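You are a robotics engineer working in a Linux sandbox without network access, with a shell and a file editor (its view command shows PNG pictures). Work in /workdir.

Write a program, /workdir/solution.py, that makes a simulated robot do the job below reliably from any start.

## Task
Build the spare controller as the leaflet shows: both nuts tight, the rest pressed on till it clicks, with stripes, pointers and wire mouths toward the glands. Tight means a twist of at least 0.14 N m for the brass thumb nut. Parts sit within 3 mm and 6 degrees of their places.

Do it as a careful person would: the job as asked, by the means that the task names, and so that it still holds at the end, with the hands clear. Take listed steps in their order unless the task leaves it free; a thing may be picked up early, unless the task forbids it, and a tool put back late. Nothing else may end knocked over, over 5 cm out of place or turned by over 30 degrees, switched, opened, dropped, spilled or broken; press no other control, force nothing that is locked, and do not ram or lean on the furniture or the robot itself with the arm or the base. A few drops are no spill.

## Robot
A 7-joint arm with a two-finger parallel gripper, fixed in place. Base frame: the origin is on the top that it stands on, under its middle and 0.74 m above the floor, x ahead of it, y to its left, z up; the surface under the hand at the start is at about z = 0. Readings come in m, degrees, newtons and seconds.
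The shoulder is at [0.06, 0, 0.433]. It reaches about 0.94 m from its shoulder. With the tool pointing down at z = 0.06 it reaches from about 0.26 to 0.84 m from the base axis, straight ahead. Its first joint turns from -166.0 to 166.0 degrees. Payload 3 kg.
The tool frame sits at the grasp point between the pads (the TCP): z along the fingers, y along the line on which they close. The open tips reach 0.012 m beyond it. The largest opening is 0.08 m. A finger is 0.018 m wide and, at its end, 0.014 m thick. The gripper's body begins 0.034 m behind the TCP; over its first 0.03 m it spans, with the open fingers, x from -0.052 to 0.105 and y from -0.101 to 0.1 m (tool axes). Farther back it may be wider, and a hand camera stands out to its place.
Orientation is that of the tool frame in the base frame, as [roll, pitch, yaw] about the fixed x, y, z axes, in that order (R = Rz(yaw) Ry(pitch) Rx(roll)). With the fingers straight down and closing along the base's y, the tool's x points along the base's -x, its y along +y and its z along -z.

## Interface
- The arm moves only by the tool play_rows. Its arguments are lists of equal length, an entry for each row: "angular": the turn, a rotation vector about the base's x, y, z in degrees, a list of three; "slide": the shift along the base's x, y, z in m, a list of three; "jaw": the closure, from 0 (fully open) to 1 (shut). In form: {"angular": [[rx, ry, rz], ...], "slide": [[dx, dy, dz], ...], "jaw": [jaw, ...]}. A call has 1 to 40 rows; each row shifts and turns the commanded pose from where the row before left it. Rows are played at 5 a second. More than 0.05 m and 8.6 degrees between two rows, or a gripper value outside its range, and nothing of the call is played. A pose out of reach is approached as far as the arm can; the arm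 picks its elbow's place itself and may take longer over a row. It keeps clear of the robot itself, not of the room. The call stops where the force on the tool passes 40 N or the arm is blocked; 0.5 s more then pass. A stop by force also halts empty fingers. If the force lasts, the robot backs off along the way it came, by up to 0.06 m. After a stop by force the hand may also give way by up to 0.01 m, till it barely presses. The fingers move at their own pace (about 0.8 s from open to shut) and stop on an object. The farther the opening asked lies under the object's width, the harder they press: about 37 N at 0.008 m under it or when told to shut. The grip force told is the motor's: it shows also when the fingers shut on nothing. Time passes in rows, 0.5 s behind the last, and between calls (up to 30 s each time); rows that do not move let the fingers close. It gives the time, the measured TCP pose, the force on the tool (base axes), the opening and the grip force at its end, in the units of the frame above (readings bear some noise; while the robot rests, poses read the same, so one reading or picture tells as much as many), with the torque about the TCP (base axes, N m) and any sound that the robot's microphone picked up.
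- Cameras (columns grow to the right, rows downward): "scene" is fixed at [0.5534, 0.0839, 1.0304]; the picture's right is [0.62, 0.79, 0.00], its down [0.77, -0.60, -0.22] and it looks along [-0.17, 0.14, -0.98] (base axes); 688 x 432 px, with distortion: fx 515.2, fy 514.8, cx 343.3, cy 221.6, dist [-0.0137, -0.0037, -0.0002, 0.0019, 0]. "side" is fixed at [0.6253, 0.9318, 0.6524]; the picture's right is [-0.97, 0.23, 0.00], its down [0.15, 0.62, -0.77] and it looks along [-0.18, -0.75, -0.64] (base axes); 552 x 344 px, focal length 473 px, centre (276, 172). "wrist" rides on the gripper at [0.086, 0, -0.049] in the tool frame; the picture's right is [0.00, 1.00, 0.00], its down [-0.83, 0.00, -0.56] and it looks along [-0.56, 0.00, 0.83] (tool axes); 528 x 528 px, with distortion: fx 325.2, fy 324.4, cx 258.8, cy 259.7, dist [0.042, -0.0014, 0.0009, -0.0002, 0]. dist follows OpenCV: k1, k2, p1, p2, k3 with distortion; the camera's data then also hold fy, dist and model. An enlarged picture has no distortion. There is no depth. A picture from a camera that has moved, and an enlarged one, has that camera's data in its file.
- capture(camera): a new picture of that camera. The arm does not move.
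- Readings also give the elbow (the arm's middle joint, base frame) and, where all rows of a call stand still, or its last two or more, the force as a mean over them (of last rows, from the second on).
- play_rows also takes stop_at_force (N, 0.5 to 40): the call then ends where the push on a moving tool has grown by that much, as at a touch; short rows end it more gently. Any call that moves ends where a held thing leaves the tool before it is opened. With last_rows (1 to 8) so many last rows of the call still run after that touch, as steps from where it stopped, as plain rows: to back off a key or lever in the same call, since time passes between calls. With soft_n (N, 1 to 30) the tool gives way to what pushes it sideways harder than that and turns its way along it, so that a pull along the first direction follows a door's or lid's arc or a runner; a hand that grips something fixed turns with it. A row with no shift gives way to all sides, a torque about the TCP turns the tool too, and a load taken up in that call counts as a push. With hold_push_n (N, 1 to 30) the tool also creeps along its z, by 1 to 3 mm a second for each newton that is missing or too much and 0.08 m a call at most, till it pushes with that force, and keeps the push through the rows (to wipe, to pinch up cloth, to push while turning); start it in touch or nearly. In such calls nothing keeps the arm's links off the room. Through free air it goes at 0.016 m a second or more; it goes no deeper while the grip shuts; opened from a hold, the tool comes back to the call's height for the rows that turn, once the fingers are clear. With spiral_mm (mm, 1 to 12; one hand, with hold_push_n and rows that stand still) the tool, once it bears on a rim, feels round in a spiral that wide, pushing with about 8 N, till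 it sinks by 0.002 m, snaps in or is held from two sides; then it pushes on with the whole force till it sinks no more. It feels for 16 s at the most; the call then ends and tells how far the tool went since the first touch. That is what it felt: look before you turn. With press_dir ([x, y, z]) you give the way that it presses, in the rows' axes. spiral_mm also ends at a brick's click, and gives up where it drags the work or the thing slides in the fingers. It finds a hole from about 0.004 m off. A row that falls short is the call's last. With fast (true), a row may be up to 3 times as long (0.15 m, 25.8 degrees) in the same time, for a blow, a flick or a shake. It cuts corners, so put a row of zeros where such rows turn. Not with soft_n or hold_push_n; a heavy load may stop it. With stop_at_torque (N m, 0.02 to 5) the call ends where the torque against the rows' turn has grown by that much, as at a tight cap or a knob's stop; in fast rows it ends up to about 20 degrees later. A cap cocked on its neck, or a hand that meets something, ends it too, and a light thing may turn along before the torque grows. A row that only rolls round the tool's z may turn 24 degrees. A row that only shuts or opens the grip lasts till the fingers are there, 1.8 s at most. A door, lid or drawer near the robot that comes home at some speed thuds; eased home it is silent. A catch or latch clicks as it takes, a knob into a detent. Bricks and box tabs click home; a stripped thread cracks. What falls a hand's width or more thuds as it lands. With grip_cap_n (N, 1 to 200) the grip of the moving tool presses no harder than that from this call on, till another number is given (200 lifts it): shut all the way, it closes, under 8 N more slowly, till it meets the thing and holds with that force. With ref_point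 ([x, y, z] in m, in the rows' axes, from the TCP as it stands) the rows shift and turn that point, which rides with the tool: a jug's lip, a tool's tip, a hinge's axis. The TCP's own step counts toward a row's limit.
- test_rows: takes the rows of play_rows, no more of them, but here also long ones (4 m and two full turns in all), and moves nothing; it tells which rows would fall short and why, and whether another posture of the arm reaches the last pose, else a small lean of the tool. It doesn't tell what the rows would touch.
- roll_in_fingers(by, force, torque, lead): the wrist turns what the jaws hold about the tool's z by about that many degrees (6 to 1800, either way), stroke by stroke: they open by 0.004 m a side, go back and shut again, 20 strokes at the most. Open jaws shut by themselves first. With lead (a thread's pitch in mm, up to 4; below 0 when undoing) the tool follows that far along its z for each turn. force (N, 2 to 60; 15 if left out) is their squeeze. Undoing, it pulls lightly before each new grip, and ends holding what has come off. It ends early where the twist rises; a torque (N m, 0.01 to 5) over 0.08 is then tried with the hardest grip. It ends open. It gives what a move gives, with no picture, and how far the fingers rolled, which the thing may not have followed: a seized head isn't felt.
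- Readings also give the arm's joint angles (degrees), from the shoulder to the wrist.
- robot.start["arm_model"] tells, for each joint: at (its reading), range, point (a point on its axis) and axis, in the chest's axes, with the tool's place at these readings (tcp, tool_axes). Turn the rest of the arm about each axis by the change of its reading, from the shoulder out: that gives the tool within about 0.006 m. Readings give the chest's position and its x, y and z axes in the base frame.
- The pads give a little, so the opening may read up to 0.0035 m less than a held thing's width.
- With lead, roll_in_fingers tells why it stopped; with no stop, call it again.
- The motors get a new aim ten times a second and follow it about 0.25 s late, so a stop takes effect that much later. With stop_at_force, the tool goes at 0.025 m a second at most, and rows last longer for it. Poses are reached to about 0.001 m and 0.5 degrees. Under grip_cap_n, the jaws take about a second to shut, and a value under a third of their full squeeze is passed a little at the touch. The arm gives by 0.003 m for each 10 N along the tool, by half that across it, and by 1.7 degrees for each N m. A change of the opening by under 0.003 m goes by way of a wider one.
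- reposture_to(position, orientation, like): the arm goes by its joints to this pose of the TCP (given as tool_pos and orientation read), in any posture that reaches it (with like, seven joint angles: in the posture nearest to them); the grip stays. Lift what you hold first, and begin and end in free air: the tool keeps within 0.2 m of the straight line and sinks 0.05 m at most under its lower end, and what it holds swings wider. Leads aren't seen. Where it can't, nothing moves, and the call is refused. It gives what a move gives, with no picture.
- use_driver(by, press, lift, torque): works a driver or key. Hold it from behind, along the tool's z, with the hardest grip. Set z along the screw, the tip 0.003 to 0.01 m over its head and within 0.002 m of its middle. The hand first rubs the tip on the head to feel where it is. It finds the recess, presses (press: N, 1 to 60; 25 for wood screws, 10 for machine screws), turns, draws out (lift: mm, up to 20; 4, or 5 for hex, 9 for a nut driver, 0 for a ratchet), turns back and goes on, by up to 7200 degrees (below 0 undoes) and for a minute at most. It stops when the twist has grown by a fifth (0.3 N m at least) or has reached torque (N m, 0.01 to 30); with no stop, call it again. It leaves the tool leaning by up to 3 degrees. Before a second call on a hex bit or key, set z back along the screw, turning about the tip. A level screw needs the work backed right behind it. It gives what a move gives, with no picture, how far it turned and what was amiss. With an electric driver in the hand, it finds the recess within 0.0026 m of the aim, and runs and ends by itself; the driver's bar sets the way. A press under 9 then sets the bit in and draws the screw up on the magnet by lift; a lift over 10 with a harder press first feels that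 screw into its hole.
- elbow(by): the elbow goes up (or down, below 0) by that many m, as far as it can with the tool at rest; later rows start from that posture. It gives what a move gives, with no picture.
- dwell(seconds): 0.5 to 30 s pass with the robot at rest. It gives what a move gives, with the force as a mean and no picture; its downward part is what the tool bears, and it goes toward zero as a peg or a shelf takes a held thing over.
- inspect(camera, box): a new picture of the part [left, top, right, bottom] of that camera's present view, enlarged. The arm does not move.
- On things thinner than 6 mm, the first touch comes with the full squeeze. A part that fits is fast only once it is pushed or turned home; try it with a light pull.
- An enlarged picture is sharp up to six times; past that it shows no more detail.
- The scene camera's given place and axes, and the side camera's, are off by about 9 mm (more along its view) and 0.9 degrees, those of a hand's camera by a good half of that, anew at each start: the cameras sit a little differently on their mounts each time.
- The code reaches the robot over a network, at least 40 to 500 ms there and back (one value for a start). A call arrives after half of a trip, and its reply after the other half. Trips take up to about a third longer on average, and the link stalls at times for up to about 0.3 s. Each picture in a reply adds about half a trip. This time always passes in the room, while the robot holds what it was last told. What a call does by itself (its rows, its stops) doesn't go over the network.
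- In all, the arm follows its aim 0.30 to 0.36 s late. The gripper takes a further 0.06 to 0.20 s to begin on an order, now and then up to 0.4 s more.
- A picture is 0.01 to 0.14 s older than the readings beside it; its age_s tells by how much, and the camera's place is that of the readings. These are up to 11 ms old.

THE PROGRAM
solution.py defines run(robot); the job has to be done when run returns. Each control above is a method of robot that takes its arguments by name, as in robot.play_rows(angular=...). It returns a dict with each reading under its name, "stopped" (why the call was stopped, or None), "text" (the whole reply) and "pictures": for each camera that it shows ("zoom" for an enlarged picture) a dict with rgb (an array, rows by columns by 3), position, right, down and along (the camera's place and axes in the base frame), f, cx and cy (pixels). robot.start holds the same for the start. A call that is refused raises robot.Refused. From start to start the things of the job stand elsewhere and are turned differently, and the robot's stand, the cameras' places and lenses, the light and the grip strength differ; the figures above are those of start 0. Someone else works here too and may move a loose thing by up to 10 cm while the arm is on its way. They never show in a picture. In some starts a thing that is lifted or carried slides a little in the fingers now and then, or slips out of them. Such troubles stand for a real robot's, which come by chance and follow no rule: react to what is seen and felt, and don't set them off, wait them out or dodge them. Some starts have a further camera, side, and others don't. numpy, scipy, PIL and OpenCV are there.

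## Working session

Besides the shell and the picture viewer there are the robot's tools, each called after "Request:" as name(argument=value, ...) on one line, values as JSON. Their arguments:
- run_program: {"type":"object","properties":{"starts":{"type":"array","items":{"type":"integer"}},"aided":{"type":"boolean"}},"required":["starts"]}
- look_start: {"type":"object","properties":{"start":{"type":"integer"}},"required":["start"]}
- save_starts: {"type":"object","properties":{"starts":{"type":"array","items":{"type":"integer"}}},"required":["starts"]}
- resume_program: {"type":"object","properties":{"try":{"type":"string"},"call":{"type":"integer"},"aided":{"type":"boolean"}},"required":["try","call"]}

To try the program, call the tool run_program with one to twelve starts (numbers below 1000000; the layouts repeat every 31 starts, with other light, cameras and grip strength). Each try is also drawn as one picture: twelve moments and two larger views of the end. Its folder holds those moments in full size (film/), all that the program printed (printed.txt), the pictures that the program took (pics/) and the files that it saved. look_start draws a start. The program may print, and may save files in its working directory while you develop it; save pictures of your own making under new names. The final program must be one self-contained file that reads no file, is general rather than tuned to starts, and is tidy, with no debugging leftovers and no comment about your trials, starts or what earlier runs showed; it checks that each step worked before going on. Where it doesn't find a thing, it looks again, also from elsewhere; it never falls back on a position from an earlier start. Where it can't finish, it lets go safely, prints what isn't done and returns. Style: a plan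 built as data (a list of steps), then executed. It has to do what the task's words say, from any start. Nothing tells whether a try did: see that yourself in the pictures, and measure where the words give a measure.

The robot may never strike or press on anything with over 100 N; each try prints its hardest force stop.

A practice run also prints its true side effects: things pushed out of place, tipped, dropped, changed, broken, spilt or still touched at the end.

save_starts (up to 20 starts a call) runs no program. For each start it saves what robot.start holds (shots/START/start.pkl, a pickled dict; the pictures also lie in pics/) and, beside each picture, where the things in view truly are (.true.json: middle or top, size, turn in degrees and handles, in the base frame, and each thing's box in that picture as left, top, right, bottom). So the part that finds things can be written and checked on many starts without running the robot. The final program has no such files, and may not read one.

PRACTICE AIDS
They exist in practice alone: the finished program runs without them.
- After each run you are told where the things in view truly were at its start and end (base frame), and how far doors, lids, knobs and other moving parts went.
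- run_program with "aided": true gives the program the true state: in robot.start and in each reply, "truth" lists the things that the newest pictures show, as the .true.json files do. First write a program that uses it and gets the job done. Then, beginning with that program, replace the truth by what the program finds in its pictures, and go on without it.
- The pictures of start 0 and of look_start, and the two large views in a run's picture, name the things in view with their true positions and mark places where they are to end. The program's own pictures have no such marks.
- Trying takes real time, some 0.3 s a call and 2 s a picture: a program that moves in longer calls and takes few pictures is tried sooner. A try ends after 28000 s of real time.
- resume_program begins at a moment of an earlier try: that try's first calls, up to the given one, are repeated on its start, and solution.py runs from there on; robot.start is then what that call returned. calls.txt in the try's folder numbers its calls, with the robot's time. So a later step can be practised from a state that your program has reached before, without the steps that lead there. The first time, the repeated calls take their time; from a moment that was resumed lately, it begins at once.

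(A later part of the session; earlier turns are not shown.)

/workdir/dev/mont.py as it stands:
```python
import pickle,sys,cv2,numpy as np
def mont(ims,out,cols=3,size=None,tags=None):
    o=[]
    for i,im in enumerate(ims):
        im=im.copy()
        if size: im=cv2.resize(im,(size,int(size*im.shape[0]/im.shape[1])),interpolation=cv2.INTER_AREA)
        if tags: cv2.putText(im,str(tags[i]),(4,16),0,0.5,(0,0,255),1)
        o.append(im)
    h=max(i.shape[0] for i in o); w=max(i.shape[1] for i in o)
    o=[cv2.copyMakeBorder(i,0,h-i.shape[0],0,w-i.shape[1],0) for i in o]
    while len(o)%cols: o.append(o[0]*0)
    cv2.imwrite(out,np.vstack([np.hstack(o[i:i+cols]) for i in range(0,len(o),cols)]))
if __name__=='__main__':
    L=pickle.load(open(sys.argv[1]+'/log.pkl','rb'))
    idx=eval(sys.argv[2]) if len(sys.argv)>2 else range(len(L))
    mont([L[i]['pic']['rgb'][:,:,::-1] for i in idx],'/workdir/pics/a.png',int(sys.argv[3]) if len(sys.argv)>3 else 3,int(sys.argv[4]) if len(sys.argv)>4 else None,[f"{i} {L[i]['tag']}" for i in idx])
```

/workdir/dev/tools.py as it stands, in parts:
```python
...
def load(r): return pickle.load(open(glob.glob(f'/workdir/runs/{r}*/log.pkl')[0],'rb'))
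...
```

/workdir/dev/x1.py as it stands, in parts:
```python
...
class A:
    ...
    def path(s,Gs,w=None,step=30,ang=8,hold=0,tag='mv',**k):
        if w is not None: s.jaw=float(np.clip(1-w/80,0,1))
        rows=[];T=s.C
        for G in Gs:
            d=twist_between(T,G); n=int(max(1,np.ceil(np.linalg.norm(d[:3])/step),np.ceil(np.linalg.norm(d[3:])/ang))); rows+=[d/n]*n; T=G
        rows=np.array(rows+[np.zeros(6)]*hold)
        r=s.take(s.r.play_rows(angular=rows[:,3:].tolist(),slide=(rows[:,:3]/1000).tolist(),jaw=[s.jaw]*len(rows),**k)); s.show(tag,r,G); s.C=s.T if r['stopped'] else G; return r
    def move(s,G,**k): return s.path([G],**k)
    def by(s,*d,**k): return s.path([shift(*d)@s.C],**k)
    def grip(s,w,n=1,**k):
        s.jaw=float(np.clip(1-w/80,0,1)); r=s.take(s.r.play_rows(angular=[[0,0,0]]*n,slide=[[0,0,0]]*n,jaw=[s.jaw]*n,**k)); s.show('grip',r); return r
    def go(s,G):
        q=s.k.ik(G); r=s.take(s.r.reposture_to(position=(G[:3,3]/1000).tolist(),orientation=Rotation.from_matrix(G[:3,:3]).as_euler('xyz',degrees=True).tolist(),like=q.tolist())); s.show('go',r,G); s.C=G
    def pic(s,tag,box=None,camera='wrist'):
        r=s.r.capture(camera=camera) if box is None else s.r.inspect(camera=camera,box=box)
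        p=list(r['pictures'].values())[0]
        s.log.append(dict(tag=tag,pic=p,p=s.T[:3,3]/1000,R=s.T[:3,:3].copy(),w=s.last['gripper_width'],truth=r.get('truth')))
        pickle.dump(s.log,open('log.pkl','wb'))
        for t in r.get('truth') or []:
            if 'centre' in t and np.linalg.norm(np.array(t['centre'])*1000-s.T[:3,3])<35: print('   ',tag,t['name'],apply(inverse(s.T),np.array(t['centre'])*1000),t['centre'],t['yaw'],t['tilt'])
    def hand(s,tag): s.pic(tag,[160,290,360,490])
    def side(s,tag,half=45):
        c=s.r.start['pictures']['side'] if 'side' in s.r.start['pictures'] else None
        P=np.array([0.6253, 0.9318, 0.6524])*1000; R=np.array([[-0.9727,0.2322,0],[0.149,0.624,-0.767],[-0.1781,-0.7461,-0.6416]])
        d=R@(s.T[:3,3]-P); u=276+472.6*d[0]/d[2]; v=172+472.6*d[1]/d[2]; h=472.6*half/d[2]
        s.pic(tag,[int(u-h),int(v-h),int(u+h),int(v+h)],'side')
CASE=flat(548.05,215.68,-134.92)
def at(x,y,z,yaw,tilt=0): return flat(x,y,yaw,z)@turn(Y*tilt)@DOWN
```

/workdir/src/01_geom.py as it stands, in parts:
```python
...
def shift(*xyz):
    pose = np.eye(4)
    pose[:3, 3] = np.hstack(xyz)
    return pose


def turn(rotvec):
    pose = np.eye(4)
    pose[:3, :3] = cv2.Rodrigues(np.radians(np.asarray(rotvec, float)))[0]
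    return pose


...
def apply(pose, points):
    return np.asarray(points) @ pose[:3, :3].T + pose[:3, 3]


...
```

Request:
resume_program(try="011_start0", call=25, aided=true)

```text
start 0: the program ran to its end; ended at 405 s after 44 calls; force stops 0; side effects: none; picture: runs/012_start0/film.png
truly, at the start (base frame, m): circuit board middle [0.531, 0.401, 0.013], turned -143.0 degrees; capacitor middle [0.373, -0.146, 0.011], turned 50.0 degrees; capacitor middle [0.348, 0.112, 0.011], turned 8.0 degrees; relay middle [0.405, 0.19, 0.009], turned -177.0 degrees; blade fuse middle [0.279, 0.218, 0.004], turned 96.0 degrees; two-way terminal plug middle [0.251, 0.062, 0.012], turned 76.0 degrees; three-way terminal plug middle [0.554, 0.211, 0.02], turned 6.0 degrees; four-way terminal plug middle [0.457, -0.082, 0.012], turned 66.0 degrees; control knob middle [0.421, 0.335, 0.009], turned -123.0 degrees; control knob middle [0.652, 0.17, 0.009], turned 37.0 degrees; brass thumb nut middle [0.445, 0.286, 0.01], turned 143.0 degrees; brass thumb nut middle [0.708, 0.276, 0.01], turned -28.0 degrees; leaflet middle [0.711, 0.016, 0.133], turned -134.0 degrees; long parts holder middle [0.35, 0.046, 0.007], turned -135.0 degrees; short parts holder middle [0.424, 0.0, 0.007], turned -135.0 degrees
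truly, at the end (base frame, m): circuit board middle [0.549, 0.215, 0.029], turned -135.0 degrees; capacitor middle [0.373, -0.146, 0.011], turned 50.0 degrees; capacitor middle [0.348, 0.112, 0.011], turned 8.0 degrees; relay middle [0.405, 0.19, 0.009], turned -177.0 degrees; blade fuse middle [0.279, 0.218, 0.004], turned 96.0 degrees; two-way terminal plug middle [0.251, 0.062, 0.012], turned 76.0 degrees; three-way terminal plug middle [0.34, 0.321, 0.012], turned 40.0 degrees; four-way terminal plug middle [0.457, -0.082, 0.012], turned 66.0 degrees; control knob middle [0.421, 0.335, 0.009], turned -123.0 degrees; control knob middle [0.652, 0.17, 0.009], turned 37.0 degrees; brass thumb nut middle [0.624, 0.241, 0.027], turned 122.0 degrees; brass thumb nut middle [0.487, 0.175, 0.028], turned 89.0 degrees; short parts holder middle [0.424, 0.0, 0.007], turned -135.0 degrees; long parts holder middle [0.35, 0.046, 0.007], turned -135.0 degrees; leaflet middle [0.711, 0.016, 0.133], turned -134.0 degrees; impeller middle [0.173, -0.131, 0.009], turned -103.0 degrees
.9 275.7  91.4] [-0.1 -0.3 -0.1  0.1  0.   0.1] F [0.7, 0.1, 0.3] [-0.03, -0.02, -0.01] w 0.0319 0.0 
grip 233.0 [707.8 275.8  91.6]  F [-0.3, -0.3, 0.4] [0.03, 0.01, 0.01] w 0.0319 0.0 ['mean force: [-0.07, 0.05, 0.15]']
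mv 236.7 [708.9 276.4  20.4] [ 0.9  0.4 -1.1  0.1  0.   0.2] F [0.0, 0.4, -1.1] [-0.01, 0.0, 0.02] w 0.0319 0.1 
grip 238.1 [708.9 276.4  20.3]  F [0.8, -0.1, -0.4] [-0.02, -0.02, 0.01] w 0.0177 36.6 ['mean force: [-0.01, 0.1, 0.01]']
mv 239.5 [709.  277.1  90.3] [ 1.   1.1 -1.2  0.1  0.   0.2] F [0.1, -0.2, -0.2] [0.04, -0.01, -0.03] w 0.0177 36.3 
    held brass thumb nut [-0.09 -0.09 10.3 ] [0.709, 0.277, 0.08] -29.0 0
go 242.3 [487.4 174.2  89.1] [ 0.1 -0.4 -0.4 -0.1  0.1  0.1] F [-1.1, 1.1, -0.3] [-0.01, 0.03, 0.03] w 0.0177 36.8 
mv 243.6 [487.4 174.2  59.3] [ 0.1 -0.4 -0.2 -0.2  0.1  0.1] F [-0.3, -0.1, -0.7] [-0.01, 0.01, 0.04] w 0.0177 36.6 
    hover brass thumb nut [ 0.16 -0.39 10.3 ] [0.487, 0.174, 0.049] -29.0 0
mv 246.4 [487.3 174.6  43.4] [ 0.   0.   3.9 -0.2  0.1  0.1] F [0.2, -1.0, -0.6] [0.01, 0.0, -0.01] w 0.0177 37.3 ["stopped in row 10: the force on the tool changed by as much as was asked; the commanded pose now lies on the row's line, as far along as the tool got"]
    down brass thumb nut [ 0.51  0.11 11.4 ] [0.487, 0.175, 0.032] -29.0 0
    s brass thumb nut [ 0.51  0.11 11.4 ] [0.487, 0.175, 0.032] -29.0 0
roll 297.7 [487.2 174.6  41.1]  F [0.3, -0.4, -0.4] [0.02, -0.02, 0.0] w 0.0287 0.0 ['mean force: [0.0, -0.19, -0.1]', 'fingers rolled: 720.0', 'strokes: 5']
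[27.8, 39.5, -2.1, 135.8, 18.7, 5.5, 52.1]
    roll brass thumb nut [ 0.34  0.2  10.1 ] [0.487, 0.175, 0.031] -29.0 0
roll 350.0 [485.9 175.6  39.5]  F [0.6, -0.5, 0.0] [0.01, -0.03, 0.0] w 0.0287 0.1 ['mean force: [0.12, -0.05, -0.12]', 'fingers rolled: 720.0', 'strokes: 5']
[29.6, 39.8, -2.9, 135.2, 25.0, 6.0, 47.2]
    roll brass thumb nut [-1.35  0.4  10.48] [0.487, 0.175, 0.029] -29.0 0
roll 401.5 [487.5 174.3  38.6]  F [-0.2, -0.2, 0.4] [0.01, -0.01, -0.02] w 0.0287 0.1 ['mean force: [-0.34, -0.29, 0.4]', 'fingers rolled: 578.0', 'strokes: 5', 'stopped: the twist at the wrist rose to the torque asked for']
[29.9, 40.1, -3.0, 134.7, 28.1, 6.5, 46.0]
    roll brass thumb nut [ 0.61  0.16 10.62] [0.487, 0.175, 0.028] 89.0 0
grip 403.3 [487.5 174.4  38.6]  F [-0.6, -0.5, 0.2] [0.0, 0.0, 0.0] w 0.0321 0.0 ['mean force: [0.12, 0.23, 0.48]']
mv 404.5 [487.7 174.7  99.2] [ 0.2  0.4  0.6 -0.  -0.  -0.1] F [-0.7, -0.5, 0.5] [-0.04, -0.02, -0.01] w 0.0321 0.0
```

```bash
cd /workdir; cut -c1-260 runs/012_start0/printed.txt | head -32; python3 dev/mont.py runs/012_start0 "range(16)" 8 240
```

```text
grip 35.8 [548.9 214.9  38.9]  F [0.6, 0.6, 0.4] [-0.01, 0.01, -0.04] w 0.0419 0.0 ['mean force: [-0.22, -0.07, 0.09]']
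mv 37.2 [548.4 214.8 107.7] [-0.3 -0.1 -1.3  0.   0.   0. ] F [-0.7, -0.1, -0.2] [0.04, 0.0, 0.01] w 0.0419 0.1 
go 38.7 [445.  286.2  92. ] [ 0.   0.2  0.5  0.1 -0.1  0.1] F [0.0, 0.4, 0.1] [-0.03, -0.02, 0.02] w 0.0419 0.0 
grip 39.9 [445.  286.1  91.8]  F [-0.8, -0.8, 0.4] [0.02, 0.02, -0.03] w 0.0318 0.2 ['mean force: [-0.08, -0.04, -0.14]']
mv 43.6 [445.8 285.4  20.6] [ 0.8 -0.6 -0.9  0.1 -0.1  0.1] F [0.0, 0.3, 0.1] [0.02, 0.01, 0.04] w 0.0318 0.1 
grip 44.8 [445.8 285.4  20.4]  F [-0.2, 0.3, 1.0] [0.01, 0.03, 0.01] w 0.0176 37.0 ['mean force: [-0.13, 0.2, -0.26]']
mv 46.1 [444.5 286.7  90.5] [-0.5  0.7 -1.   0.1 -0.1  0.1] F [-0.1, 0.4, -1.2] [0.02, 0.01, -0.01] w 0.0176 37.2 
    held brass thumb nut [ 0.57 -0.16 10.5 ] [0.444, 0.287, 0.08] 143.0 0
go 48.2 [624.3 240.7  89.6] [-0.1 -0.5  0.1  0.1 -0.1  0. ] F [-0.9, 0.2, 0.2] [-0.01, 0.0, 0.01] w 0.0176 36.8 
mv 49.6 [624.4 240.7  59.3] [ 0.  -0.5 -0.2  0.1 -0.1  0. ] F [-0.7, 0.0, 0.1] [0.01, 0.03, -0.03] w 0.0176 37.6 
    hover brass thumb nut [ 0.5  -0.09 11.3 ] [0.624, 0.241, 0.048] 143.0 0
mv 52.3 [624.4 240.8  43.4] [ 0.  -0.4  3.9  0.1 -0.1  0. ] F [0.9, -0.3, 0.6] [0.01, 0.02, -0.01] w 0.0176 36.8 ["stopped in row 10: the force on the tool changed by as much as was asked; the commanded pose now lies on the row's line, as far along as the tool
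    down brass thumb nut [ 0.42 -0.16 11.4 ] [0.624, 0.241, 0.032] 145.0 0
    s brass thumb nut [ 0.42 -0.16 11.4 ] [0.624, 0.241, 0.032] 146.0 0
roll 104.1 [624.7 241.   41.6]  F [0.0, -0.3, 0.5] [0.01, -0.01, -0.01] w 0.0289 0.1 ['mean force: [-0.09, 0.05, 0.38]', 'fingers rolled: 720.0', 'strokes: 5']
[29.0, 51.2, -5.3, 105.2, 10.0, 24.3, 60.9]
    roll brass thumb nut [ 0.48 -0.43 10.6 ] [0.624, 0.241, 0.031] 150.0 0
roll 156.4 [624.5 240.7  38.7]  F [0.2, 0.1, 0.6] [0.0, -0.01, -0.01] w 0.0289 0.1 ['mean force: [-0.11, 0.12, -0.22]', 'fingers rolled: 720.0', 'strokes: 5']
[30.2, 51.8, -6.5, 104.6, 13.5, 24.9, 58.1]
    roll brass thumb nut [ 0.45 -0.06  9.71] [0.624, 0.241, 0.029] 151.0 0
roll 227.1 [625.  240.6  38.5]  F [0.1, -0.1, 0.4] [0.01, 0.0, -0.04] w 0.0288 0.1 ['mean force: [-0.11, 0.06, -0.05]', 'fingers rolled: 680.0', 'strokes: 7', 'stopped: the twist at the wrist rose to the torque asked for']
[24.7, 51.6, -1.5, 104.4, 4.7, 25.1, 32.0]
    roll brass thumb nut [ 0.8   0.15 11.52] [0.624, 0.241, 0.027] 122.0 0
grip 228.8 [625.  240.5  38.5]  F [0.0, 0.0, -0.3] [0.01, -0.03, 0.02] w 0.0319 0.0 ['mean force: [0.05, 0.07, 0.2]']
mv 230.0 [625.6 241.3  98.8] [ 0.6  0.7  0.3 -0.1  0.1  0. ] F [0.3, 0.1, -0.5] [0.03, -0.06, -0.03] w 0.0319 0.0 
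go 232.0 [707.9 275.7  91.4] [-0.1 -0.3 -0.1  0.1  0.   0.1] F [0.7, 0.1, 0.3] [-0.03, -0.02, -0.01] w 0.0319 0.0 
grip 233.0 [707.8 275.8  91.6]  F [-0.3, -0.3, 0.4] [0.03, 0.01, 0.01] w 0.0319 0.0 ['mean force: [-0.07, 0.05, 0.15]']
mv 236.7 [708.9 276.4  20.4] [ 0.9  0.4 -1.1  0.1  0.   0.2] F [0.0, 0.4, -1.1] [-0.01, 0.0, 0.02] w 0.0319 0.1 
grip 238.1 [708.9 276.4  20.3]  F [0.8, -0.1, -0.4] [-0.02, -0.02, 0.01] w 0.0177 36.6 ['mean force: [-0.01, 0.1, 0.01]']
mv 239.5 [709.  277.1  90.3] [ 1.   1.1 -1.2  0.1  0.   0.2] F [0.1, -0.2, -0.2] [0.04, -0.01, -0.03] w 0.0177 36.3 
    held brass thumb nut [-0.09 -0.09 10.3 ] [0.709, 0.277, 0.08] -29.0 0
go 242.3 [487.4 174.2  89.1] [ 0.1 -0.4 -0.4 -0.1  0.1  0.1] F [-1.1, 1.1, -0.3] [-0.01, 0.03, 0.03] w 0.0177 36.8 
```

View /workdir/pics/a.png

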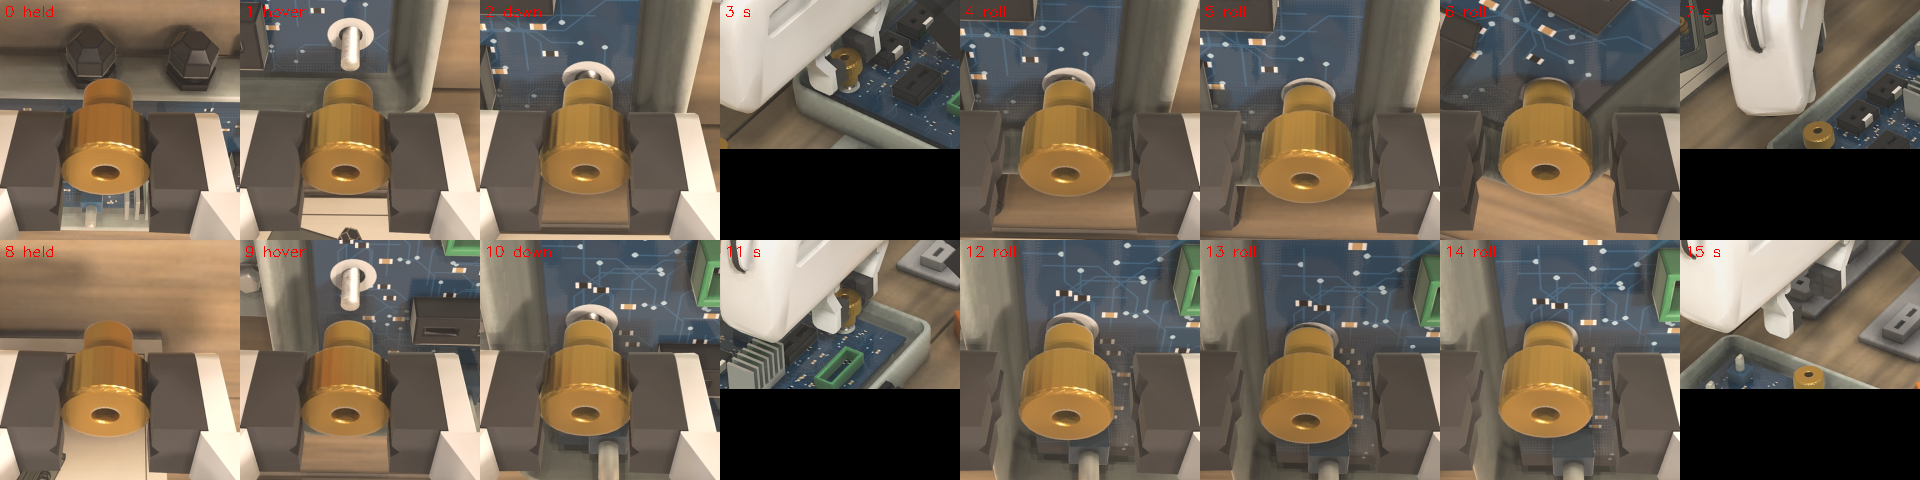

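```bash
cd /workdir; tail -3 runs/012_start0/calls.txt; ./mk <<'E'
def swivel(a,x,alpha,L,zp,tilt=0,n=None,side=1):
    # pins point to +x of tool (camera side); wall is the case's -y wall at y=-65; hand outside
    pts=[]
    for t in np.radians(np.linspace(alpha,0,8)):
        pts.append((-65-L*np.sin(t),zp+L*np.cos(t)))
    return pts
def run(robot):
    a=A(robot)
    # relay: centre 405,190, pins toward heading 93
    for name,c,ax,wid,back,L,half in (('relay',(405,190,9),93,24,6,26,9),('cap',(373,-146,11),-40,22,9,30,11)):
        d=np.array([np.cos(np.radians(ax)),np.sin(np.radians(ax)),0])
        p=np.array(c)-d*back
        G=at(p[0],p[1],16.5,ax+180,45)
        a.go(shift(0,0,70)@G); a.grip(wid+12); a.move(G,hold=1,stop_at_force=5); a.grip(0,grip_cap_n=5); a.hand(name); a.side('s'); a.by(0,0,80); a.hand('held')
        def C(y,z): return CASE@at(70,y,z,-90)
        a.go(C(-105,90)); a.move(C(-105,42),hold=1); a.hand('before'); a.side('s')
        for y,z in ((-92,42),(-88,43),(-84,45),(-80,46),(-77,46),(-75,46)):
            a.move(C(y,z),step=2,hold=1); a.hand(f'{y}')
        a.side('s'); a.move(C(-90,60),step=5); a.by(0,0,40); a.hand('after')
        a.go(at(300,360 if name=='cap' else 250,80,-45)); a.by(0,0,-60,step=4,stop_at_force=3); a.grip(wid+12); a.by(0,0,70)
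E
```

```text
67 403.3 s play_rows
68 404.5 s play_rows
69 404.6 s inspect
```

```bash
cd /workdir; python3 - <<'E'
import sys; sys.path.insert(0,'dev')
from tools import *
L5=load('005')
mont([L5[i]['pic']['rgb'][:,:,::-1] for i in (3,5,7)],'pics/a.png',3,400)
for i in (3,5,7): print(L5[i]['p'],L5[i]['R'][:,0])
E
```

```text
[0.34 0.11 0.1 ] [-1.   -0.   -0.01]
[0.39 0.19 0.1 ] [-1. -0.  0.]
[0.27 0.22 0.09] [-1.   -0.   -0.01]
```

View /workdir/pics/a.png

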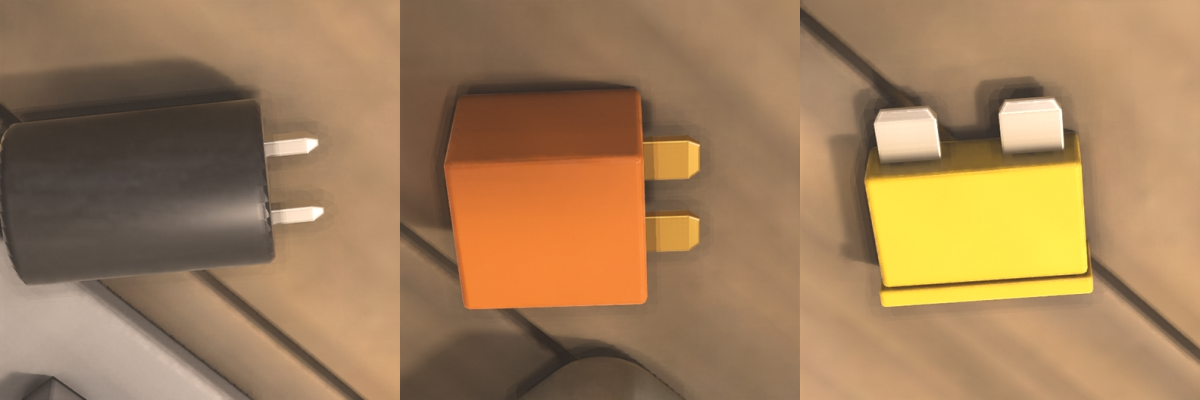

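```bash
cd /workdir; ./mk <<'E'
def swivel(a,P,T,thick):
    P=np.array(P,float);T=np.array(T,float)
    def pose(done,t,z,off=0):
        tip=P+apply(turn(Y*done),T-P)
        R=CASE@at(0,0,0,90,t); R[:3,3]=0
        W=apply(CASE,[72,-65-thick-off,z])
        return shift(W-apply(R,tip))@R
    a.go(shift(0,0,50)@pose(0,40,19,5)); a.move(pose(0,40,19,5),hold=1); a.hand('before'); a.side('s')
    a.path([pose(d,40,19+d/50*3) for d in range(0,51,5)],hold=1); a.hand('half'); a.side('s')
    a.path([pose(d,90-d,22) for d in range(55,91,5)],hold=1); a.hand('full'); a.side('s')
    a.path([pose(90,0,22,3),pose(90,0,60,3)]); a.hand('after')
def run(robot):
    a=A(robot)
    for name,c,ax,wid,back,P,T,th,z in (('relay',(405,190,9),93,24,7,(0,0,2.4),(-23.4,0,4.5),.7,13.5),('fuse',(279,218,4),186,29,12.7,(0,0,6.8),(-27,0,9),.7,13.5),('cap',(373,-146,11),140,22,11,(0,0,2.5),(-31.7,0,2.5),3,13.5)):
        d=np.array([np.cos(np.radians(ax)),np.sin(np.radians(ax)),0])
        p=np.array(c)-d*back
        G=at(p[0],p[1],z,ax)
        a.go(shift(0,0,70)@G); a.grip(wid+12); a.move(G,hold=1,stop_at_force=5); a.grip(0,grip_cap_n=4); a.by(0,0,80); a.hand(name)
        swivel(a,P,T,th)
        a.go(at(300,{'relay':400,'fuse':450,'cap':500}[name],80,-45)); a.by(0,0,-60,step=4,stop_at_force=3); a.grip(wid+12); a.by(0,0,70)
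E
```

```text
(no output)
```

Request:
resume_program(try="012_start0", call=69, aided=true)

```text
start 0: the program ran to its end; ended at 500 s after 66 calls; force stops 0; side effects: none; picture: runs/013_start0/film.png
truly, at the start (base frame, m): circuit board middle [0.531, 0.401, 0.013], turned -143.0 degrees; capacitor middle [0.373, -0.146, 0.011], turned 50.0 degrees; capacitor middle [0.348, 0.112, 0.011], turned 8.0 degrees; relay middle [0.405, 0.19, 0.009], turned -177.0 degrees; blade fuse middle [0.279, 0.218, 0.004], turned 96.0 degrees; two-way terminal plug middle [0.251, 0.062, 0.012], turned 76.0 degrees; three-way terminal plug middle [0.554, 0.211, 0.02], turned 6.0 degrees; four-way terminal plug middle [0.457, -0.082, 0.012], turned 66.0 degrees; control knob middle [0.421, 0.335, 0.009], turned -123.0 degrees; control knob middle [0.652, 0.17, 0.009], turned 37.0 degrees; brass thumb nut middle [0.445, 0.286, 0.01], turned 143.0 degrees; brass thumb nut middle [0.708, 0.276, 0.01], turned -28.0 degrees; leaflet middle [0.711, 0.016, 0.133], turned -134.0 degrees; long parts holder middle [0.35, 0.046, 0.007], turned -135.0 degrees; short parts holder middle [0.424, 0.0, 0.007], turned -135.0 degrees
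truly, at the end (base frame, m): circuit board middle [0.549, 0.215, 0.029], turned -135.0 degrees; capacitor middle [0.312, 0.498, 0.011], turned -93.0 degrees; capacitor middle [0.348, 0.112, 0.011], turned 8.0 degrees; relay middle [0.405, 0.19, 0.009], turned -177.0 degrees; blade fuse middle [0.292, 0.458, 0.004], turned -135.0 degrees; two-way terminal plug middle [0.251, 0.062, 0.012], turned 76.0 degrees; three-way terminal plug middle [0.34, 0.321, 0.012], turned 40.0 degrees; four-way terminal plug middle [0.457, -0.082, 0.012], turned 66.0 degrees; control knob middle [0.421, 0.335, 0.009], turned -123.0 degrees; control knob middle [0.652, 0.17, 0.009], turned 37.0 degrees; brass thumb nut middle [0.624, 0.241, 0.028], turned 151.0 degrees; brass thumb nut middle [0.487, 0.175, 0.028], turned -28.0 degrees
0.0409 0.0 ['mean force: [-0.08, 0.09, -0.05]']
mv 460.1 [298.5 449.3 106.4] [-1.8 -0.4 -0.6  0.   0.   0. ] F [-1.0, -0.1, -0.2] [-0.02, -0.02, 0.0] w 0.0409 0.2 
go 467.5 [ 381.4 -153.2   83.9] [-0.  -0.1  0.4  0.  -0.3 -0.1] F [0.7, 0.7, 0.3] [-0.04, -0.03, -0.03] w 0.0409 0.1 
grip 469.3 [ 381.4 -153.1   83.8]  F [0.0, 0.1, -0.6] [-0.01, -0.02, -0.03] w 0.0338 0.1 ['mean force: [0.0, 0.12, 0.08]']
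mv 473.1 [ 380.9 -153.4   14. ] [-0.5 -0.3  0.5 -0.1 -0.2 -0.1] F [0.3, -0.8, -0.1] [0.0, 0.0, -0.01] w 0.0338 0.1 
grip 475.3 [ 380.9 -153.4   14. ]  F [0.3, -0.1, 0.2] [-0.01, 0.01, -0.03] w 0.0212 3.8 ['mean force: [0.1, 0.06, -0.08]']
mv 476.6 [ 380.9 -153.3   94.1] [-0.5 -0.2  0.6 -0.1 -0.2 -0.1] F [-0.2, -0.2, -0.5] [0.0, 0.0, 0.01] w 0.0212 3.7 
    cap capacitor [-10.11   0.27   3.06] [0.373, -0.147, 0.091] 50.0 90
go 482.4 [429.5 232.2  91.1] [ 0.  -0.1 -0.2 -0.1  0.1  0.3] F [0.5, -0.8, 0.0] [0.0, 0.0, 0.0] w 0.0212 4.2 
mv 483.7 [429.1 231.6  41.2] [-0.4 -0.7 -0.1 -0.1  0.1 -0.2] F [-1.2, 0.4, -0.8] [0.04, -0.01, 0.01] w 0.0212 4.5 
    before capacitor [-10.52  -0.47   3.18] [0.433, 0.227, 0.032] -102.0 50
    s capacitor [-10.52  -0.47   3.18] [0.433, 0.227, 0.032] -102.0 50
mv 487.1 [450.2 211.3  55.3] [ 0.  -0.3 -0.3  0.   0.1 -0.2] F [-0.3, 0.9, 1.1] [0.06, 0.0, -0.01] w 0.0214 4.5 
    half capacitor [-5.92  0.36 12.41] [0.448, 0.214, 0.042] -90.0 2
    s capacitor [-5.92  0.36 12.41] [0.448, 0.214, 0.042] -90.0 2
mv 490.0 [449.7 212.8  55.8] [ 0.6  0.1 -0.4 -0.1  0.1  0.1] F [-0.8, 1.3, -0.5] [0.04, 0.01, -0.02] w 0.0213 4.3 
    full capacitor [ 2.05 -0.29 15.8 ] [0.448, 0.214, 0.04] -90.0 2
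    s capacitor [ 2.05 -0.29 15.8 ] [0.448, 0.214, 0.04] -90.0 2
mv 491.7 [446.5 214.5  94.1] [-0.4 -0.3 -0.1 -0.1 -0.   0.2] F [0.5, -0.5, -1.1] [-0.02, -0.01, 0.03] w 0.0213 4.0 
    after capacitor [ 2.15  0.04 15.1 ] [0.445, 0.216, 0.079] -90.0 2
go 494.5 [300.  499.9  79.6] [ 0.  -0.1 -0.4 -0.1 -0.1  0.2] F [-0.4, 1.0, 0.1] [-0.03, 0.02, -0.04] w 0.0213 4.9 
mv 497.7 [299.5 499.9  35. ] [-0.5 -0.1 15.  -0.1 -0.   0.2] F [0.1, 0.8, -0.7] [0.04, 0.01, -0.02] w 0.0214 4.6 ["stopped in row 13: the force on the tool changed by as much as was asked; the commanded pose now lies on the row's line, as far along as the tool got"]
grip 498.9 [299.9 500.   35.7]  F [0.1, 0.2, -0.7] [0.01, 0.03, 0.02] w 0.0342 0.1 ['mean force: [0.19, 0.13, -0.05]']
mv 500.3 [300.6 500.5 104.7] [ 1.1  0.6 -0.3  0.1 -0.1  0. ] F [0.0, 0.1, -0.5] [0.03, 0.0, -0.02] w 0.0342 0.1
```

```bash
cd /workdir; cut -c1-170 runs/013_start0/printed.txt | grep -v '^go\|    s '; python3 dev/mont.py runs/013_start0 "range(24)" 8 240
```

```text
grip 392.5 [405.5 183.3  83.7]  F [-0.3, 1.0, 0.0] [0.0, 0.01, -0.01] w 0.0358 0.1 ['mean force: [0.11, -0.09, 0.13]']
mv 395.4 [406.3 182.8  38.5] [ 0.9 -0.2 25.  -0.1  0.2  0.1] F [-0.7, -1.1, 0.8] [0.02, -0.05, -0.03] w 0.0357 0.1 ["stopped in row 3: the force on the tool changed by as
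grip 398.3 [406.1 182.4  38.4]  F [0.5, 0.6, -0.7] [0.01, -0.04, 0.0] w 0.0001 0.0 ['mean force: [0.03, -0.23, 0.04]']
mv 399.7 [406.4 182.3 118.2] [ 0.1 -0.5 -0.3  0.1 -0.1  0. ] F [-0.5, 0.1, 0.5] [0.01, -0.01, 0.01] w 0.0001 0.2 
mv 404.2 [437.3 223.7  38.2] [ 0.8 -1.5  0.7  0.   0.2  0.1] F [0.2, 0.4, -0.3] [0.0, 0.01, -0.01] w 0.0001 0.1 
mv 407.7 [454.  208.5  46.8] [ 0.7 -0.  -0.4  0.   0.1  0.2] F [0.0, 0.2, -0.1] [-0.05, -0.02, 0.01] w 0.0001 0.1 
mv 410.5 [452.4 209.7  48.2] [ 0.2  0.1  0.4  0.   0.  -0.1] F [0.1, -0.1, 0.0] [0.0, 0.05, 0.03] w 0.0001 0.2 
mv 412.1 [449.4 210.7  85.2] [-0.7 -1.  -0.6  0.   0.  -0.1] F [-0.5, 0.2, 0.1] [-0.01, 0.01, -0.01] w 0.0001 0.0 
mv 418.5 [299.8 400.   20.8] [-0.2  0.   0.8  0.1  0.1  0.2] F [0.4, 0.0, -0.5] [0.0, -0.01, 0.01] w 0.0001 0.1 
grip 419.9 [299.8 400.   20.7]  F [0.1, -0.9, 0.0] [-0.03, 0.0, 0.0] w 0.0363 0.1 ['mean force: [-0.15, 0.1, -0.02]']
mv 421.4 [299.7 398.7  90.3] [-0.3 -1.3  0.3  0.1  0.1  0.2] F [0.1, -0.3, 0.2] [0.01, 0.04, 0.01] w 0.0363 0.1 
grip 429.3 [291.5 219.2  83. ]  F [0.7, 0.1, 0.3] [0.01, 0.02, -0.02] w 0.0407 0.0 ['mean force: [-0.19, -0.18, -0.06]']
mv 433.1 [291.  219.6  12.8] [-0.6  0.3 -0.7  0.2 -0.1  0.2] F [-0.3, 0.4, -0.2] [0.01, 0.02, 0.03] w 0.0407 0.0 
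grip 435.7 [290.9 219.6  12.8]  F [-1.0, 0.0, 0.1] [0.0, 0.02, -0.02] w 0.029 4.4 ['mean force: [0.09, -0.23, 0.02]']
mv 437.2 [291.2 219.4  95. ] [-0.4  0.1  1.5  0.2 -0.1  0.2] F [-0.4, -0.1, 0.3] [0.0, -0.02, -0.02] w 0.029 4.6 
    fuse blade fuse [-12.29   0.1    7.98] [0.279, 0.218, 0.087] 96.0 89
mv 443.7 [437.6 226.4  43.8] [ 1.   1.3  0.6  0.1  0.1 -0.1] F [1.2, 0.0, -0.4] [0.03, 0.03, -0.02] w 0.029 4.5 
    before blade fuse [-12.03  -0.71   7.91] [0.44, 0.223, 0.03] -135.0 49
mv 447.2 [455.3 206.4  53.6] [-0.  -0.  -0.6  0.1  0.1 -0.1] F [-1.7, 2.1, 0.2] [0.03, 0.02, 0.04] w 0.029 4.3 
    half blade fuse [-7.27 -0.49 19.5 ] [0.45, 0.211, 0.034] -135.0 1
mv 450.1 [452.2 209.6  56.3] [-0.   0.1  0.5 -0.1 -0.1  0.1] F [-1.3, 0.2, 2.3] [0.0, 0.07, 0.01] w 0.029 4.2 
    full blade fuse [ 1.92  0.15 23.29] [0.451, 0.211, 0.033] -135.0 1
mv 451.7 [449.2 211.8  92.1] [-0.9  0.1 -1.7 -0.1 -0.1  0.1] F [0.1, -1.2, 0.0] [-0.05, -0.03, -0.04] w 0.029 3.5 
    after blade fuse [ 1.78  0.01 23.09] [0.448, 0.213, 0.069] -135.0 1
mv 457.6 [300.3 449.7  37. ] [ 0.3 -0.3 17.  -0.   0.   0.2] F [-0.8, 0.2, 1.0] [-0.01, 0.01, 0.02] w 0.029 3.8 ["stopped in row 13: the force on the tool changed by as m
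grip 458.8 [300.3 449.7  37.3]  F [0.3, 0.2, -0.9] [-0.02, -0.01, -0.03] w 0.0409 0.0 ['mean force: [-0.08, 0.09, -0.05]']
mv 460.1 [298.5 449.3 106.4] [-1.8 -0.4 -0.6  0.   0.   0. ] F [-1.0, -0.1, -0.2] [-0.02, -0.02, 0.0] w 0.0409 0.2 
grip 469.3 [ 381.4 -153.1   83.8]  F [0.0, 0.1, -0.6] [-0.01, -0.02, -0.03] w 0.0338 0.1 ['mean force: [0.0, 0.12, 0.08]']
mv 473.1 [ 380.9 -153.4   14. ] [-0.5 -0.3  0.5 -0.1 -0.2 -0.1] F [0.3, -0.8, -0.1] [0.0, 0.0, -0.01] w 0.0338 0.1 
grip 475.3 [ 380.9 -153.4   14. ]  F [0.3, -0.1, 0.2] [-0.01, 0.01, -0.03] w 0.0212 3.8 ['mean force: [0.1, 0.06, -0.08]']
mv 476.6 [ 380.9 -153.3   94.1] [-0.5 -0.2  0.6 -0.1 -0.2 -0.1] F [-0.2, -0.2, -0.5] [0.0, 0.0, 0.01] w 0.0212 3.7 
    cap capacitor [-10.11   0.27   3.06] [0.373, -0.147, 0.091] 50.0 90
mv 483.7 [429.1 231.6  41.2] [-0.4 -0.7 -0.1 -0.1  0.1 -0.2] F [-1.2, 0.4, -0.8] [0.04, -0.01, 0.01] w 0.0212 4.5 
    before capacitor [-10.52  -0.47   3.18] [0.433, 0.227, 0.032] -102.0 50
mv 487.1 [450.2 211.3  55.3] [ 0.  -0.3 -0.3  0.   0.1 -0.2] F [-0.3, 0.9, 1.1] [0.06, 0.0, -0.01] w 0.0214 4.5 
    half capacitor [-5.92  0.36 12.41] [0.448, 0.214, 0.042] -90.0 2
mv 490.0 [449.7 212.8  55.8] [ 0.6  0.1 -0.4 -0.1  0.1  0.1] F [-0.8, 1.3, -0.5] [0.04, 0.01, -0.02] w 0.0213 4.3 
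    full capacitor [ 2.05 -0.29 15.8 ] [0.448, 0.214, 0.04] -90.0 2
mv 491.7 [446.5 214.5  94.1] [-0.4 -0.3 -0.1 -0.1 -0.   0.2] F [0.5, -0.5, -1.1] [-0.02, -0.01, 0.03] w 0.0213 4.0 
    after capacitor [ 2.15  0.04 15.1 ] [0.445, 0.216, 0.079] -90.0 2
mv 497.7 [299.5 499.9  35. ] [-0.5 -0.1 15.  -0.1 -0.   0.2] F [0.1, 0.8, -0.7] [0.04, 0.01, -0.02] w 0.0214 4.6 ["stopped in row 13: the force on the tool changed by as 
grip 498.9 [299.9 500.   35.7]  F [0.1, 0.2, -0.7] [0.01, 0.03, 0.02] w 0.0342 0.1 ['mean force: [0.19, 0.13, -0.05]']
mv 500.3 [300.6 500.5 104.7] [ 1.1  0.6 -0.3  0.1 -0.1  0. ] F [0.0, 0.1, -0.5] [0.03, 0.0, -0.02] w 0.0342 0.1 
```

View /workdir/pics/a.png

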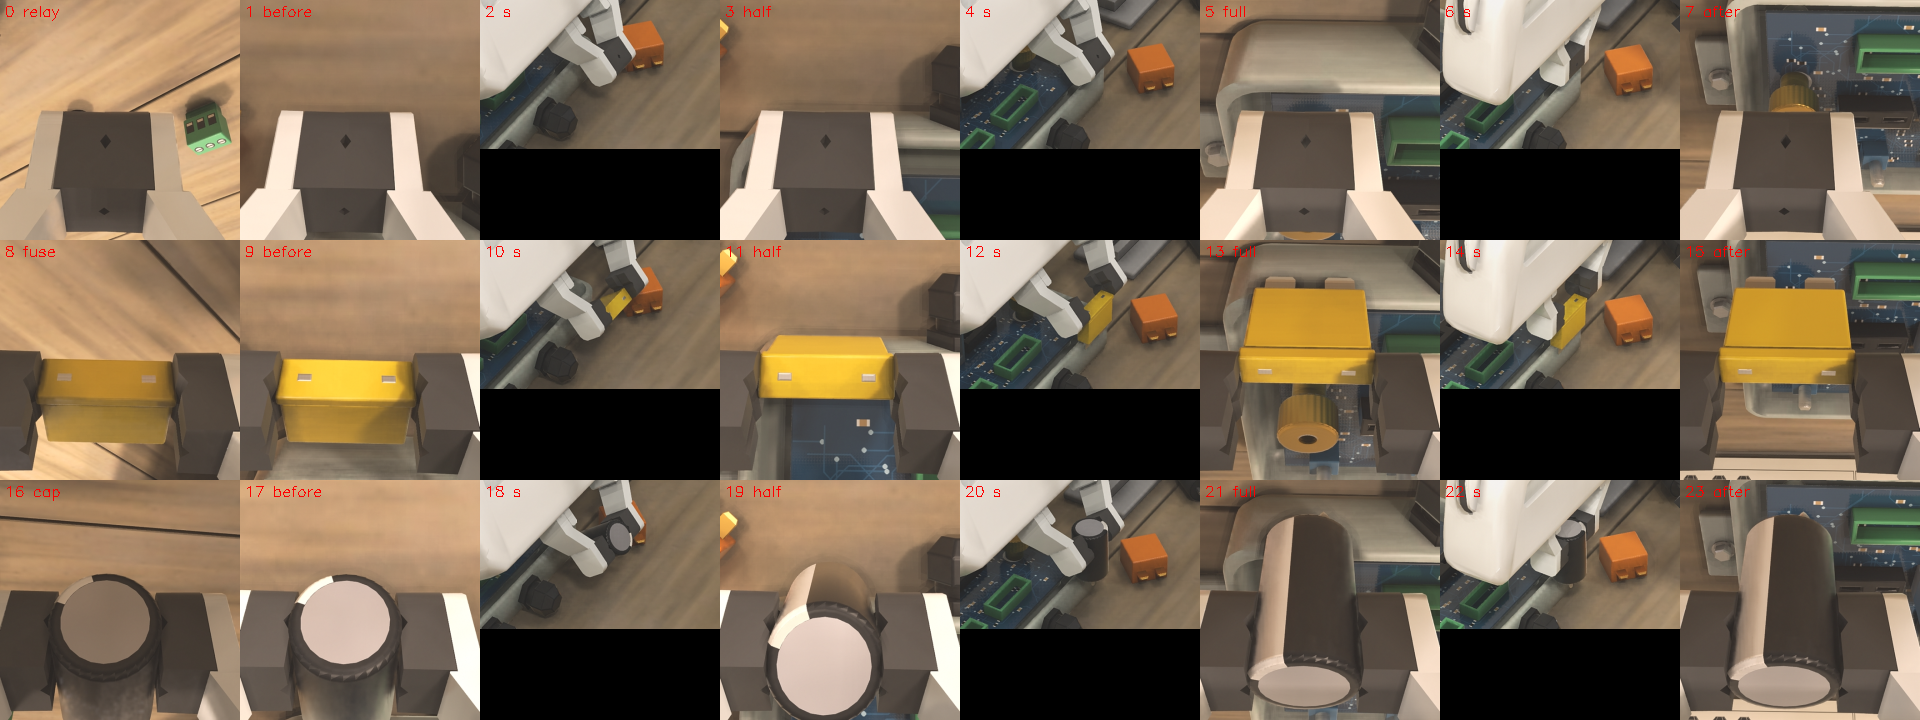

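```bash
cd /workdir; grep -n "451.7\|491.7" -A1 runs/013_start0/calls.txt; ./mk <<'E'
def press(a,n,step=1):
    for i in range(n):
        r=a.by(0,0,-step,hold=3)
        if r['stopped'] or r['contact_force'][2]>33: break
def run(robot):
    a=A(robot); a.jaw=1
    a.grip(0,grip_cap_n=20); a.hand('firm')
    G=CASE@at(38,0,26+30+12,90)@shift(-1.7,0,0)
    a.go(shift(0,0,20)@G); a.move(G,hold=1); a.hand('hover')
    a.by(0,0,-14,step=1,stop_at_force=3); a.hand('touch')
    press(a,9); a.hand('in'); a.grip(36); a.hand('open'); a.by(0,0,50)
    G=at(340,320.5,23,40+90+180)
    a.go(shift(0,0,60)@G); a.grip(36); a.move(G,hold=1); a.grip(0,grip_cap_n=200); a.by(0,0,70); a.hand('plug')
    G=CASE@at(-12,-36,26-7.4+23+12,-90)
    a.go(shift(0,0,20)@G); a.move(G,hold=1); a.hand('hover')
    a.by(0,0,-14,step=1,stop_at_force=3); a.hand('touch')
    press(a,11); a.hand('in'); a.grip(30); a.hand('open'); a.by(0,0,50)
    G=at(421,335,15,-123+90)
    a.go(shift(0,0,60)@G); a.grip(28); a.move(G,hold=1); a.grip(0,grip_cap_n=200); a.by(0,0,70); a.hand('knob')
    G=CASE@at(66,34,36+15+4,90)
    a.go(shift(0,0,20)@G); a.move(G,hold=1); a.hand('hover')
    a.by(0,0,-16,step=1,stop_at_force=3); a.hand('touch')
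    press(a,11); a.hand('in'); a.grip(22); a.hand('open'); a.by(0,0,50); a.pic('all')
E
```

```text
108:108 451.7 s play_rows
109-109 451.8 s inspect
--
130:130 491.7 s play_rows
131:131 491.7 s inspect
132-132 494.5 s reposture_to
```

Request:
resume_program(try="013_start0", call=109, aided=true)

```text
start 0: the program ran to its end; ended at 556 s after 73 calls; force stops 3, the hardest at 53 N; side effects: none; picture: runs/014_start0/film.png
truly, at the start (base frame, m): circuit board middle [0.531, 0.401, 0.013], turned -143.0 degrees; capacitor middle [0.373, -0.146, 0.011], turned 50.0 degrees; capacitor middle [0.348, 0.112, 0.011], turned 8.0 degrees; relay middle [0.405, 0.19, 0.009], turned -177.0 degrees; blade fuse middle [0.279, 0.218, 0.004], turned 96.0 degrees; two-way terminal plug middle [0.251, 0.062, 0.012], turned 76.0 degrees; three-way terminal plug middle [0.554, 0.211, 0.02], turned 6.0 degrees; four-way terminal plug middle [0.457, -0.082, 0.012], turned 66.0 degrees; control knob middle [0.421, 0.335, 0.009], turned -123.0 degrees; control knob middle [0.652, 0.17, 0.009], turned 37.0 degrees; brass thumb nut middle [0.445, 0.286, 0.01], turned 143.0 degrees; brass thumb nut middle [0.708, 0.276, 0.01], turned -28.0 degrees; leaflet middle [0.711, 0.016, 0.133], turned -134.0 degrees; long parts holder middle [0.35, 0.046, 0.007], turned -135.0 degrees; short parts holder middle [0.424, 0.0, 0.007], turned -135.0 degrees
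truly, at the end (base frame, m): circuit board middle [0.549, 0.216, 0.029], turned -135.0 degrees; capacitor middle [0.373, -0.146, 0.011], turned 50.0 degrees; capacitor middle [0.348, 0.112, 0.011], turned 8.0 degrees; relay middle [0.405, 0.19, 0.009], turned -177.0 degrees; blade fuse middle [0.293, 0.206, 0.004], turned -143.0 degrees; two-way terminal plug middle [0.251, 0.062, 0.012], turned 76.0 degrees; three-way terminal plug middle [0.34, 0.321, 0.012], turned 40.0 degrees; four-way terminal plug middle [0.457, -0.082, 0.012], turned 66.0 degrees; control knob middle [0.527, 0.145, 0.035], turned -136.0 degrees; control knob middle [0.652, 0.17, 0.009], turned 37.0 degrees; brass thumb nut middle [0.624, 0.241, 0.028], turned 151.0 degrees; brass thumb nut middle [0.487, 0.175, 0.027], turned -93.0 degrees; short parts holder middle [0.424, 0.0, 0.007], turned -135.0 degrees; leaflet middle [0.711, 0.016, 0.133], turned -134.0 degrees; long parts holder middle [0.35, 0.046, 0.007], turned -135.0 degrees
.9, 0.2] [-0.02, 0.0, 0.01] w 0.0149 37.1 
    hover control knob [ 1.14 -0.01  6.4 ] [0.524, 0.145, 0.049] -136.0 0
mv 535.0 [525.  144.9  51.2] [-0.5 -0.  12.2 -0.  -0.1 -0.2] F [0.8, 0.0, 0.5] [0.01, -0.03, -0.01] w 0.0149 36.9 ["stopped in row 7: the force on the tool changed by as much as was asked; the commanded pose now lies on the row's line, as far along as the tool got"]
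    touch control knob [1.5  0.06 6.2 ] [0.524, 0.146, 0.045] -136.0 0
mv 536.7 [525.1 145.   51. ] [0.1 0.1 0.8 0.  0.  0. ] F [-1.0, -0.2, 2.0] [-0.02, 0.02, 0.0] w 0.0149 38.1 ['mean force: [-0.06, -0.27, 2.67]']
mv 538.3 [526.1 145.   50.1] [ 1.1  0.1  0.9  0.1 -0.1 -0.1] F [0.8, -0.3, 4.6] [0.0, -0.01, 0.0] w 0.0149 36.9 ['mean force: [0.25, -0.34, 4.39]']
mv 539.9 [526.4 145.3  50. ] [ 1.4  0.4  1.8 -0.  -0.1 -0.1] F [0.4, -1.7, 7.0] [-0.02, -0.04, 0.02] w 0.0149 37.0 ['mean force: [0.07, -1.01, 7.36]']
mv 541.5 [526.4 145.3  50. ] [ 1.4  0.4  2.8 -0.  -0.1 -0.1] F [0.8, -1.6, 8.7] [-0.01, -0.02, -0.01] w 0.0149 37.1 ['mean force: [0.5, -1.06, 7.6]']
mv 543.3 [526.6 145.   49.9] [ 1.6  0.1  3.7  0.1 -0.2 -0.1] F [-0.2, -1.1, 10.3] [-0.02, -0.03, -0.01] w 0.0149 37.1 ['mean force: [-0.26, -0.15, 10.03]']
mv 544.8 [526.5 145.1  49.8] [ 1.5  0.2  4.6  0.1 -0.2 -0.1] F [-0.5, 0.0, 12.3] [-0.01, 0.04, -0.03] w 0.0149 36.9 ['mean force: [-0.51, -0.51, 12.41]']
mv 546.4 [526.8 145.1  49.8] [ 1.8  0.2  5.6  0.1 -0.2 -0.1] F [-1.3, -0.7, 15.0] [-0.01, 0.03, 0.04] w 0.0149 37.0 ['mean force: [-0.9, -0.96, 14.84]']
mv 548.0 [527.  144.   43.5] [ 2.  -0.9  0.3 -0.  -0.1 -0.2] F [3.3, -2.9, 0.8] [-0.04, -0.01, -0.04] w 0.0149 37.2 ['mean force: [3.2, -2.27, 0.77]']
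mv 549.5 [526.9 143.8  42.4] [ 1.9 -1.1  0.2  0.1 -0.2 -0.1] F [4.8, -2.2, 1.0] [0.0, -0.03, -0.03] w 0.0149 37.2 ['mean force: [3.94, -1.67, 0.95]']
mv 551.1 [527.7 143.6  40.8] [ 2.7 -1.3 -0.4 -0.  -0.1 -0.1] F [3.4, -2.2, 0.0] [-0.03, -0.04, 0.0] w 0.0149 37.0 ['mean force: [2.68, -1.62, 1.19]', 'heard: snap']
mv 552.7 [527.7 143.6  40.8] [ 2.7 -1.3  0.6 -0.  -0.1 -0.1] F [4.1, -1.1, 1.4] [-0.03, 0.01, -0.01] w 0.0149 36.9 ['mean force: [4.38, -1.21, 1.22]']
    in control knob [1.51 0.47 5.8 ] [0.527, 0.145, 0.035] -136.0 0
grip 554.4 [527.7 143.6  40.7]  F [0.6, -0.2, -0.4] [0.01, -0.03, -0.01] w 0.022 0.1 ['mean force: [0.22, 0.06, 0.06]']
    open control knob [1.5  0.48 5.7 ] [0.527, 0.145, 0.035] -136.0 0
mv 555.7 [525.6 145.7  89.1] [ 0.6  0.8 -1.1  0.   0.  -0.1] F [0.0, 0.0, -0.1] [-0.01, 0.02, 0.02] w 0.022 0.1
```

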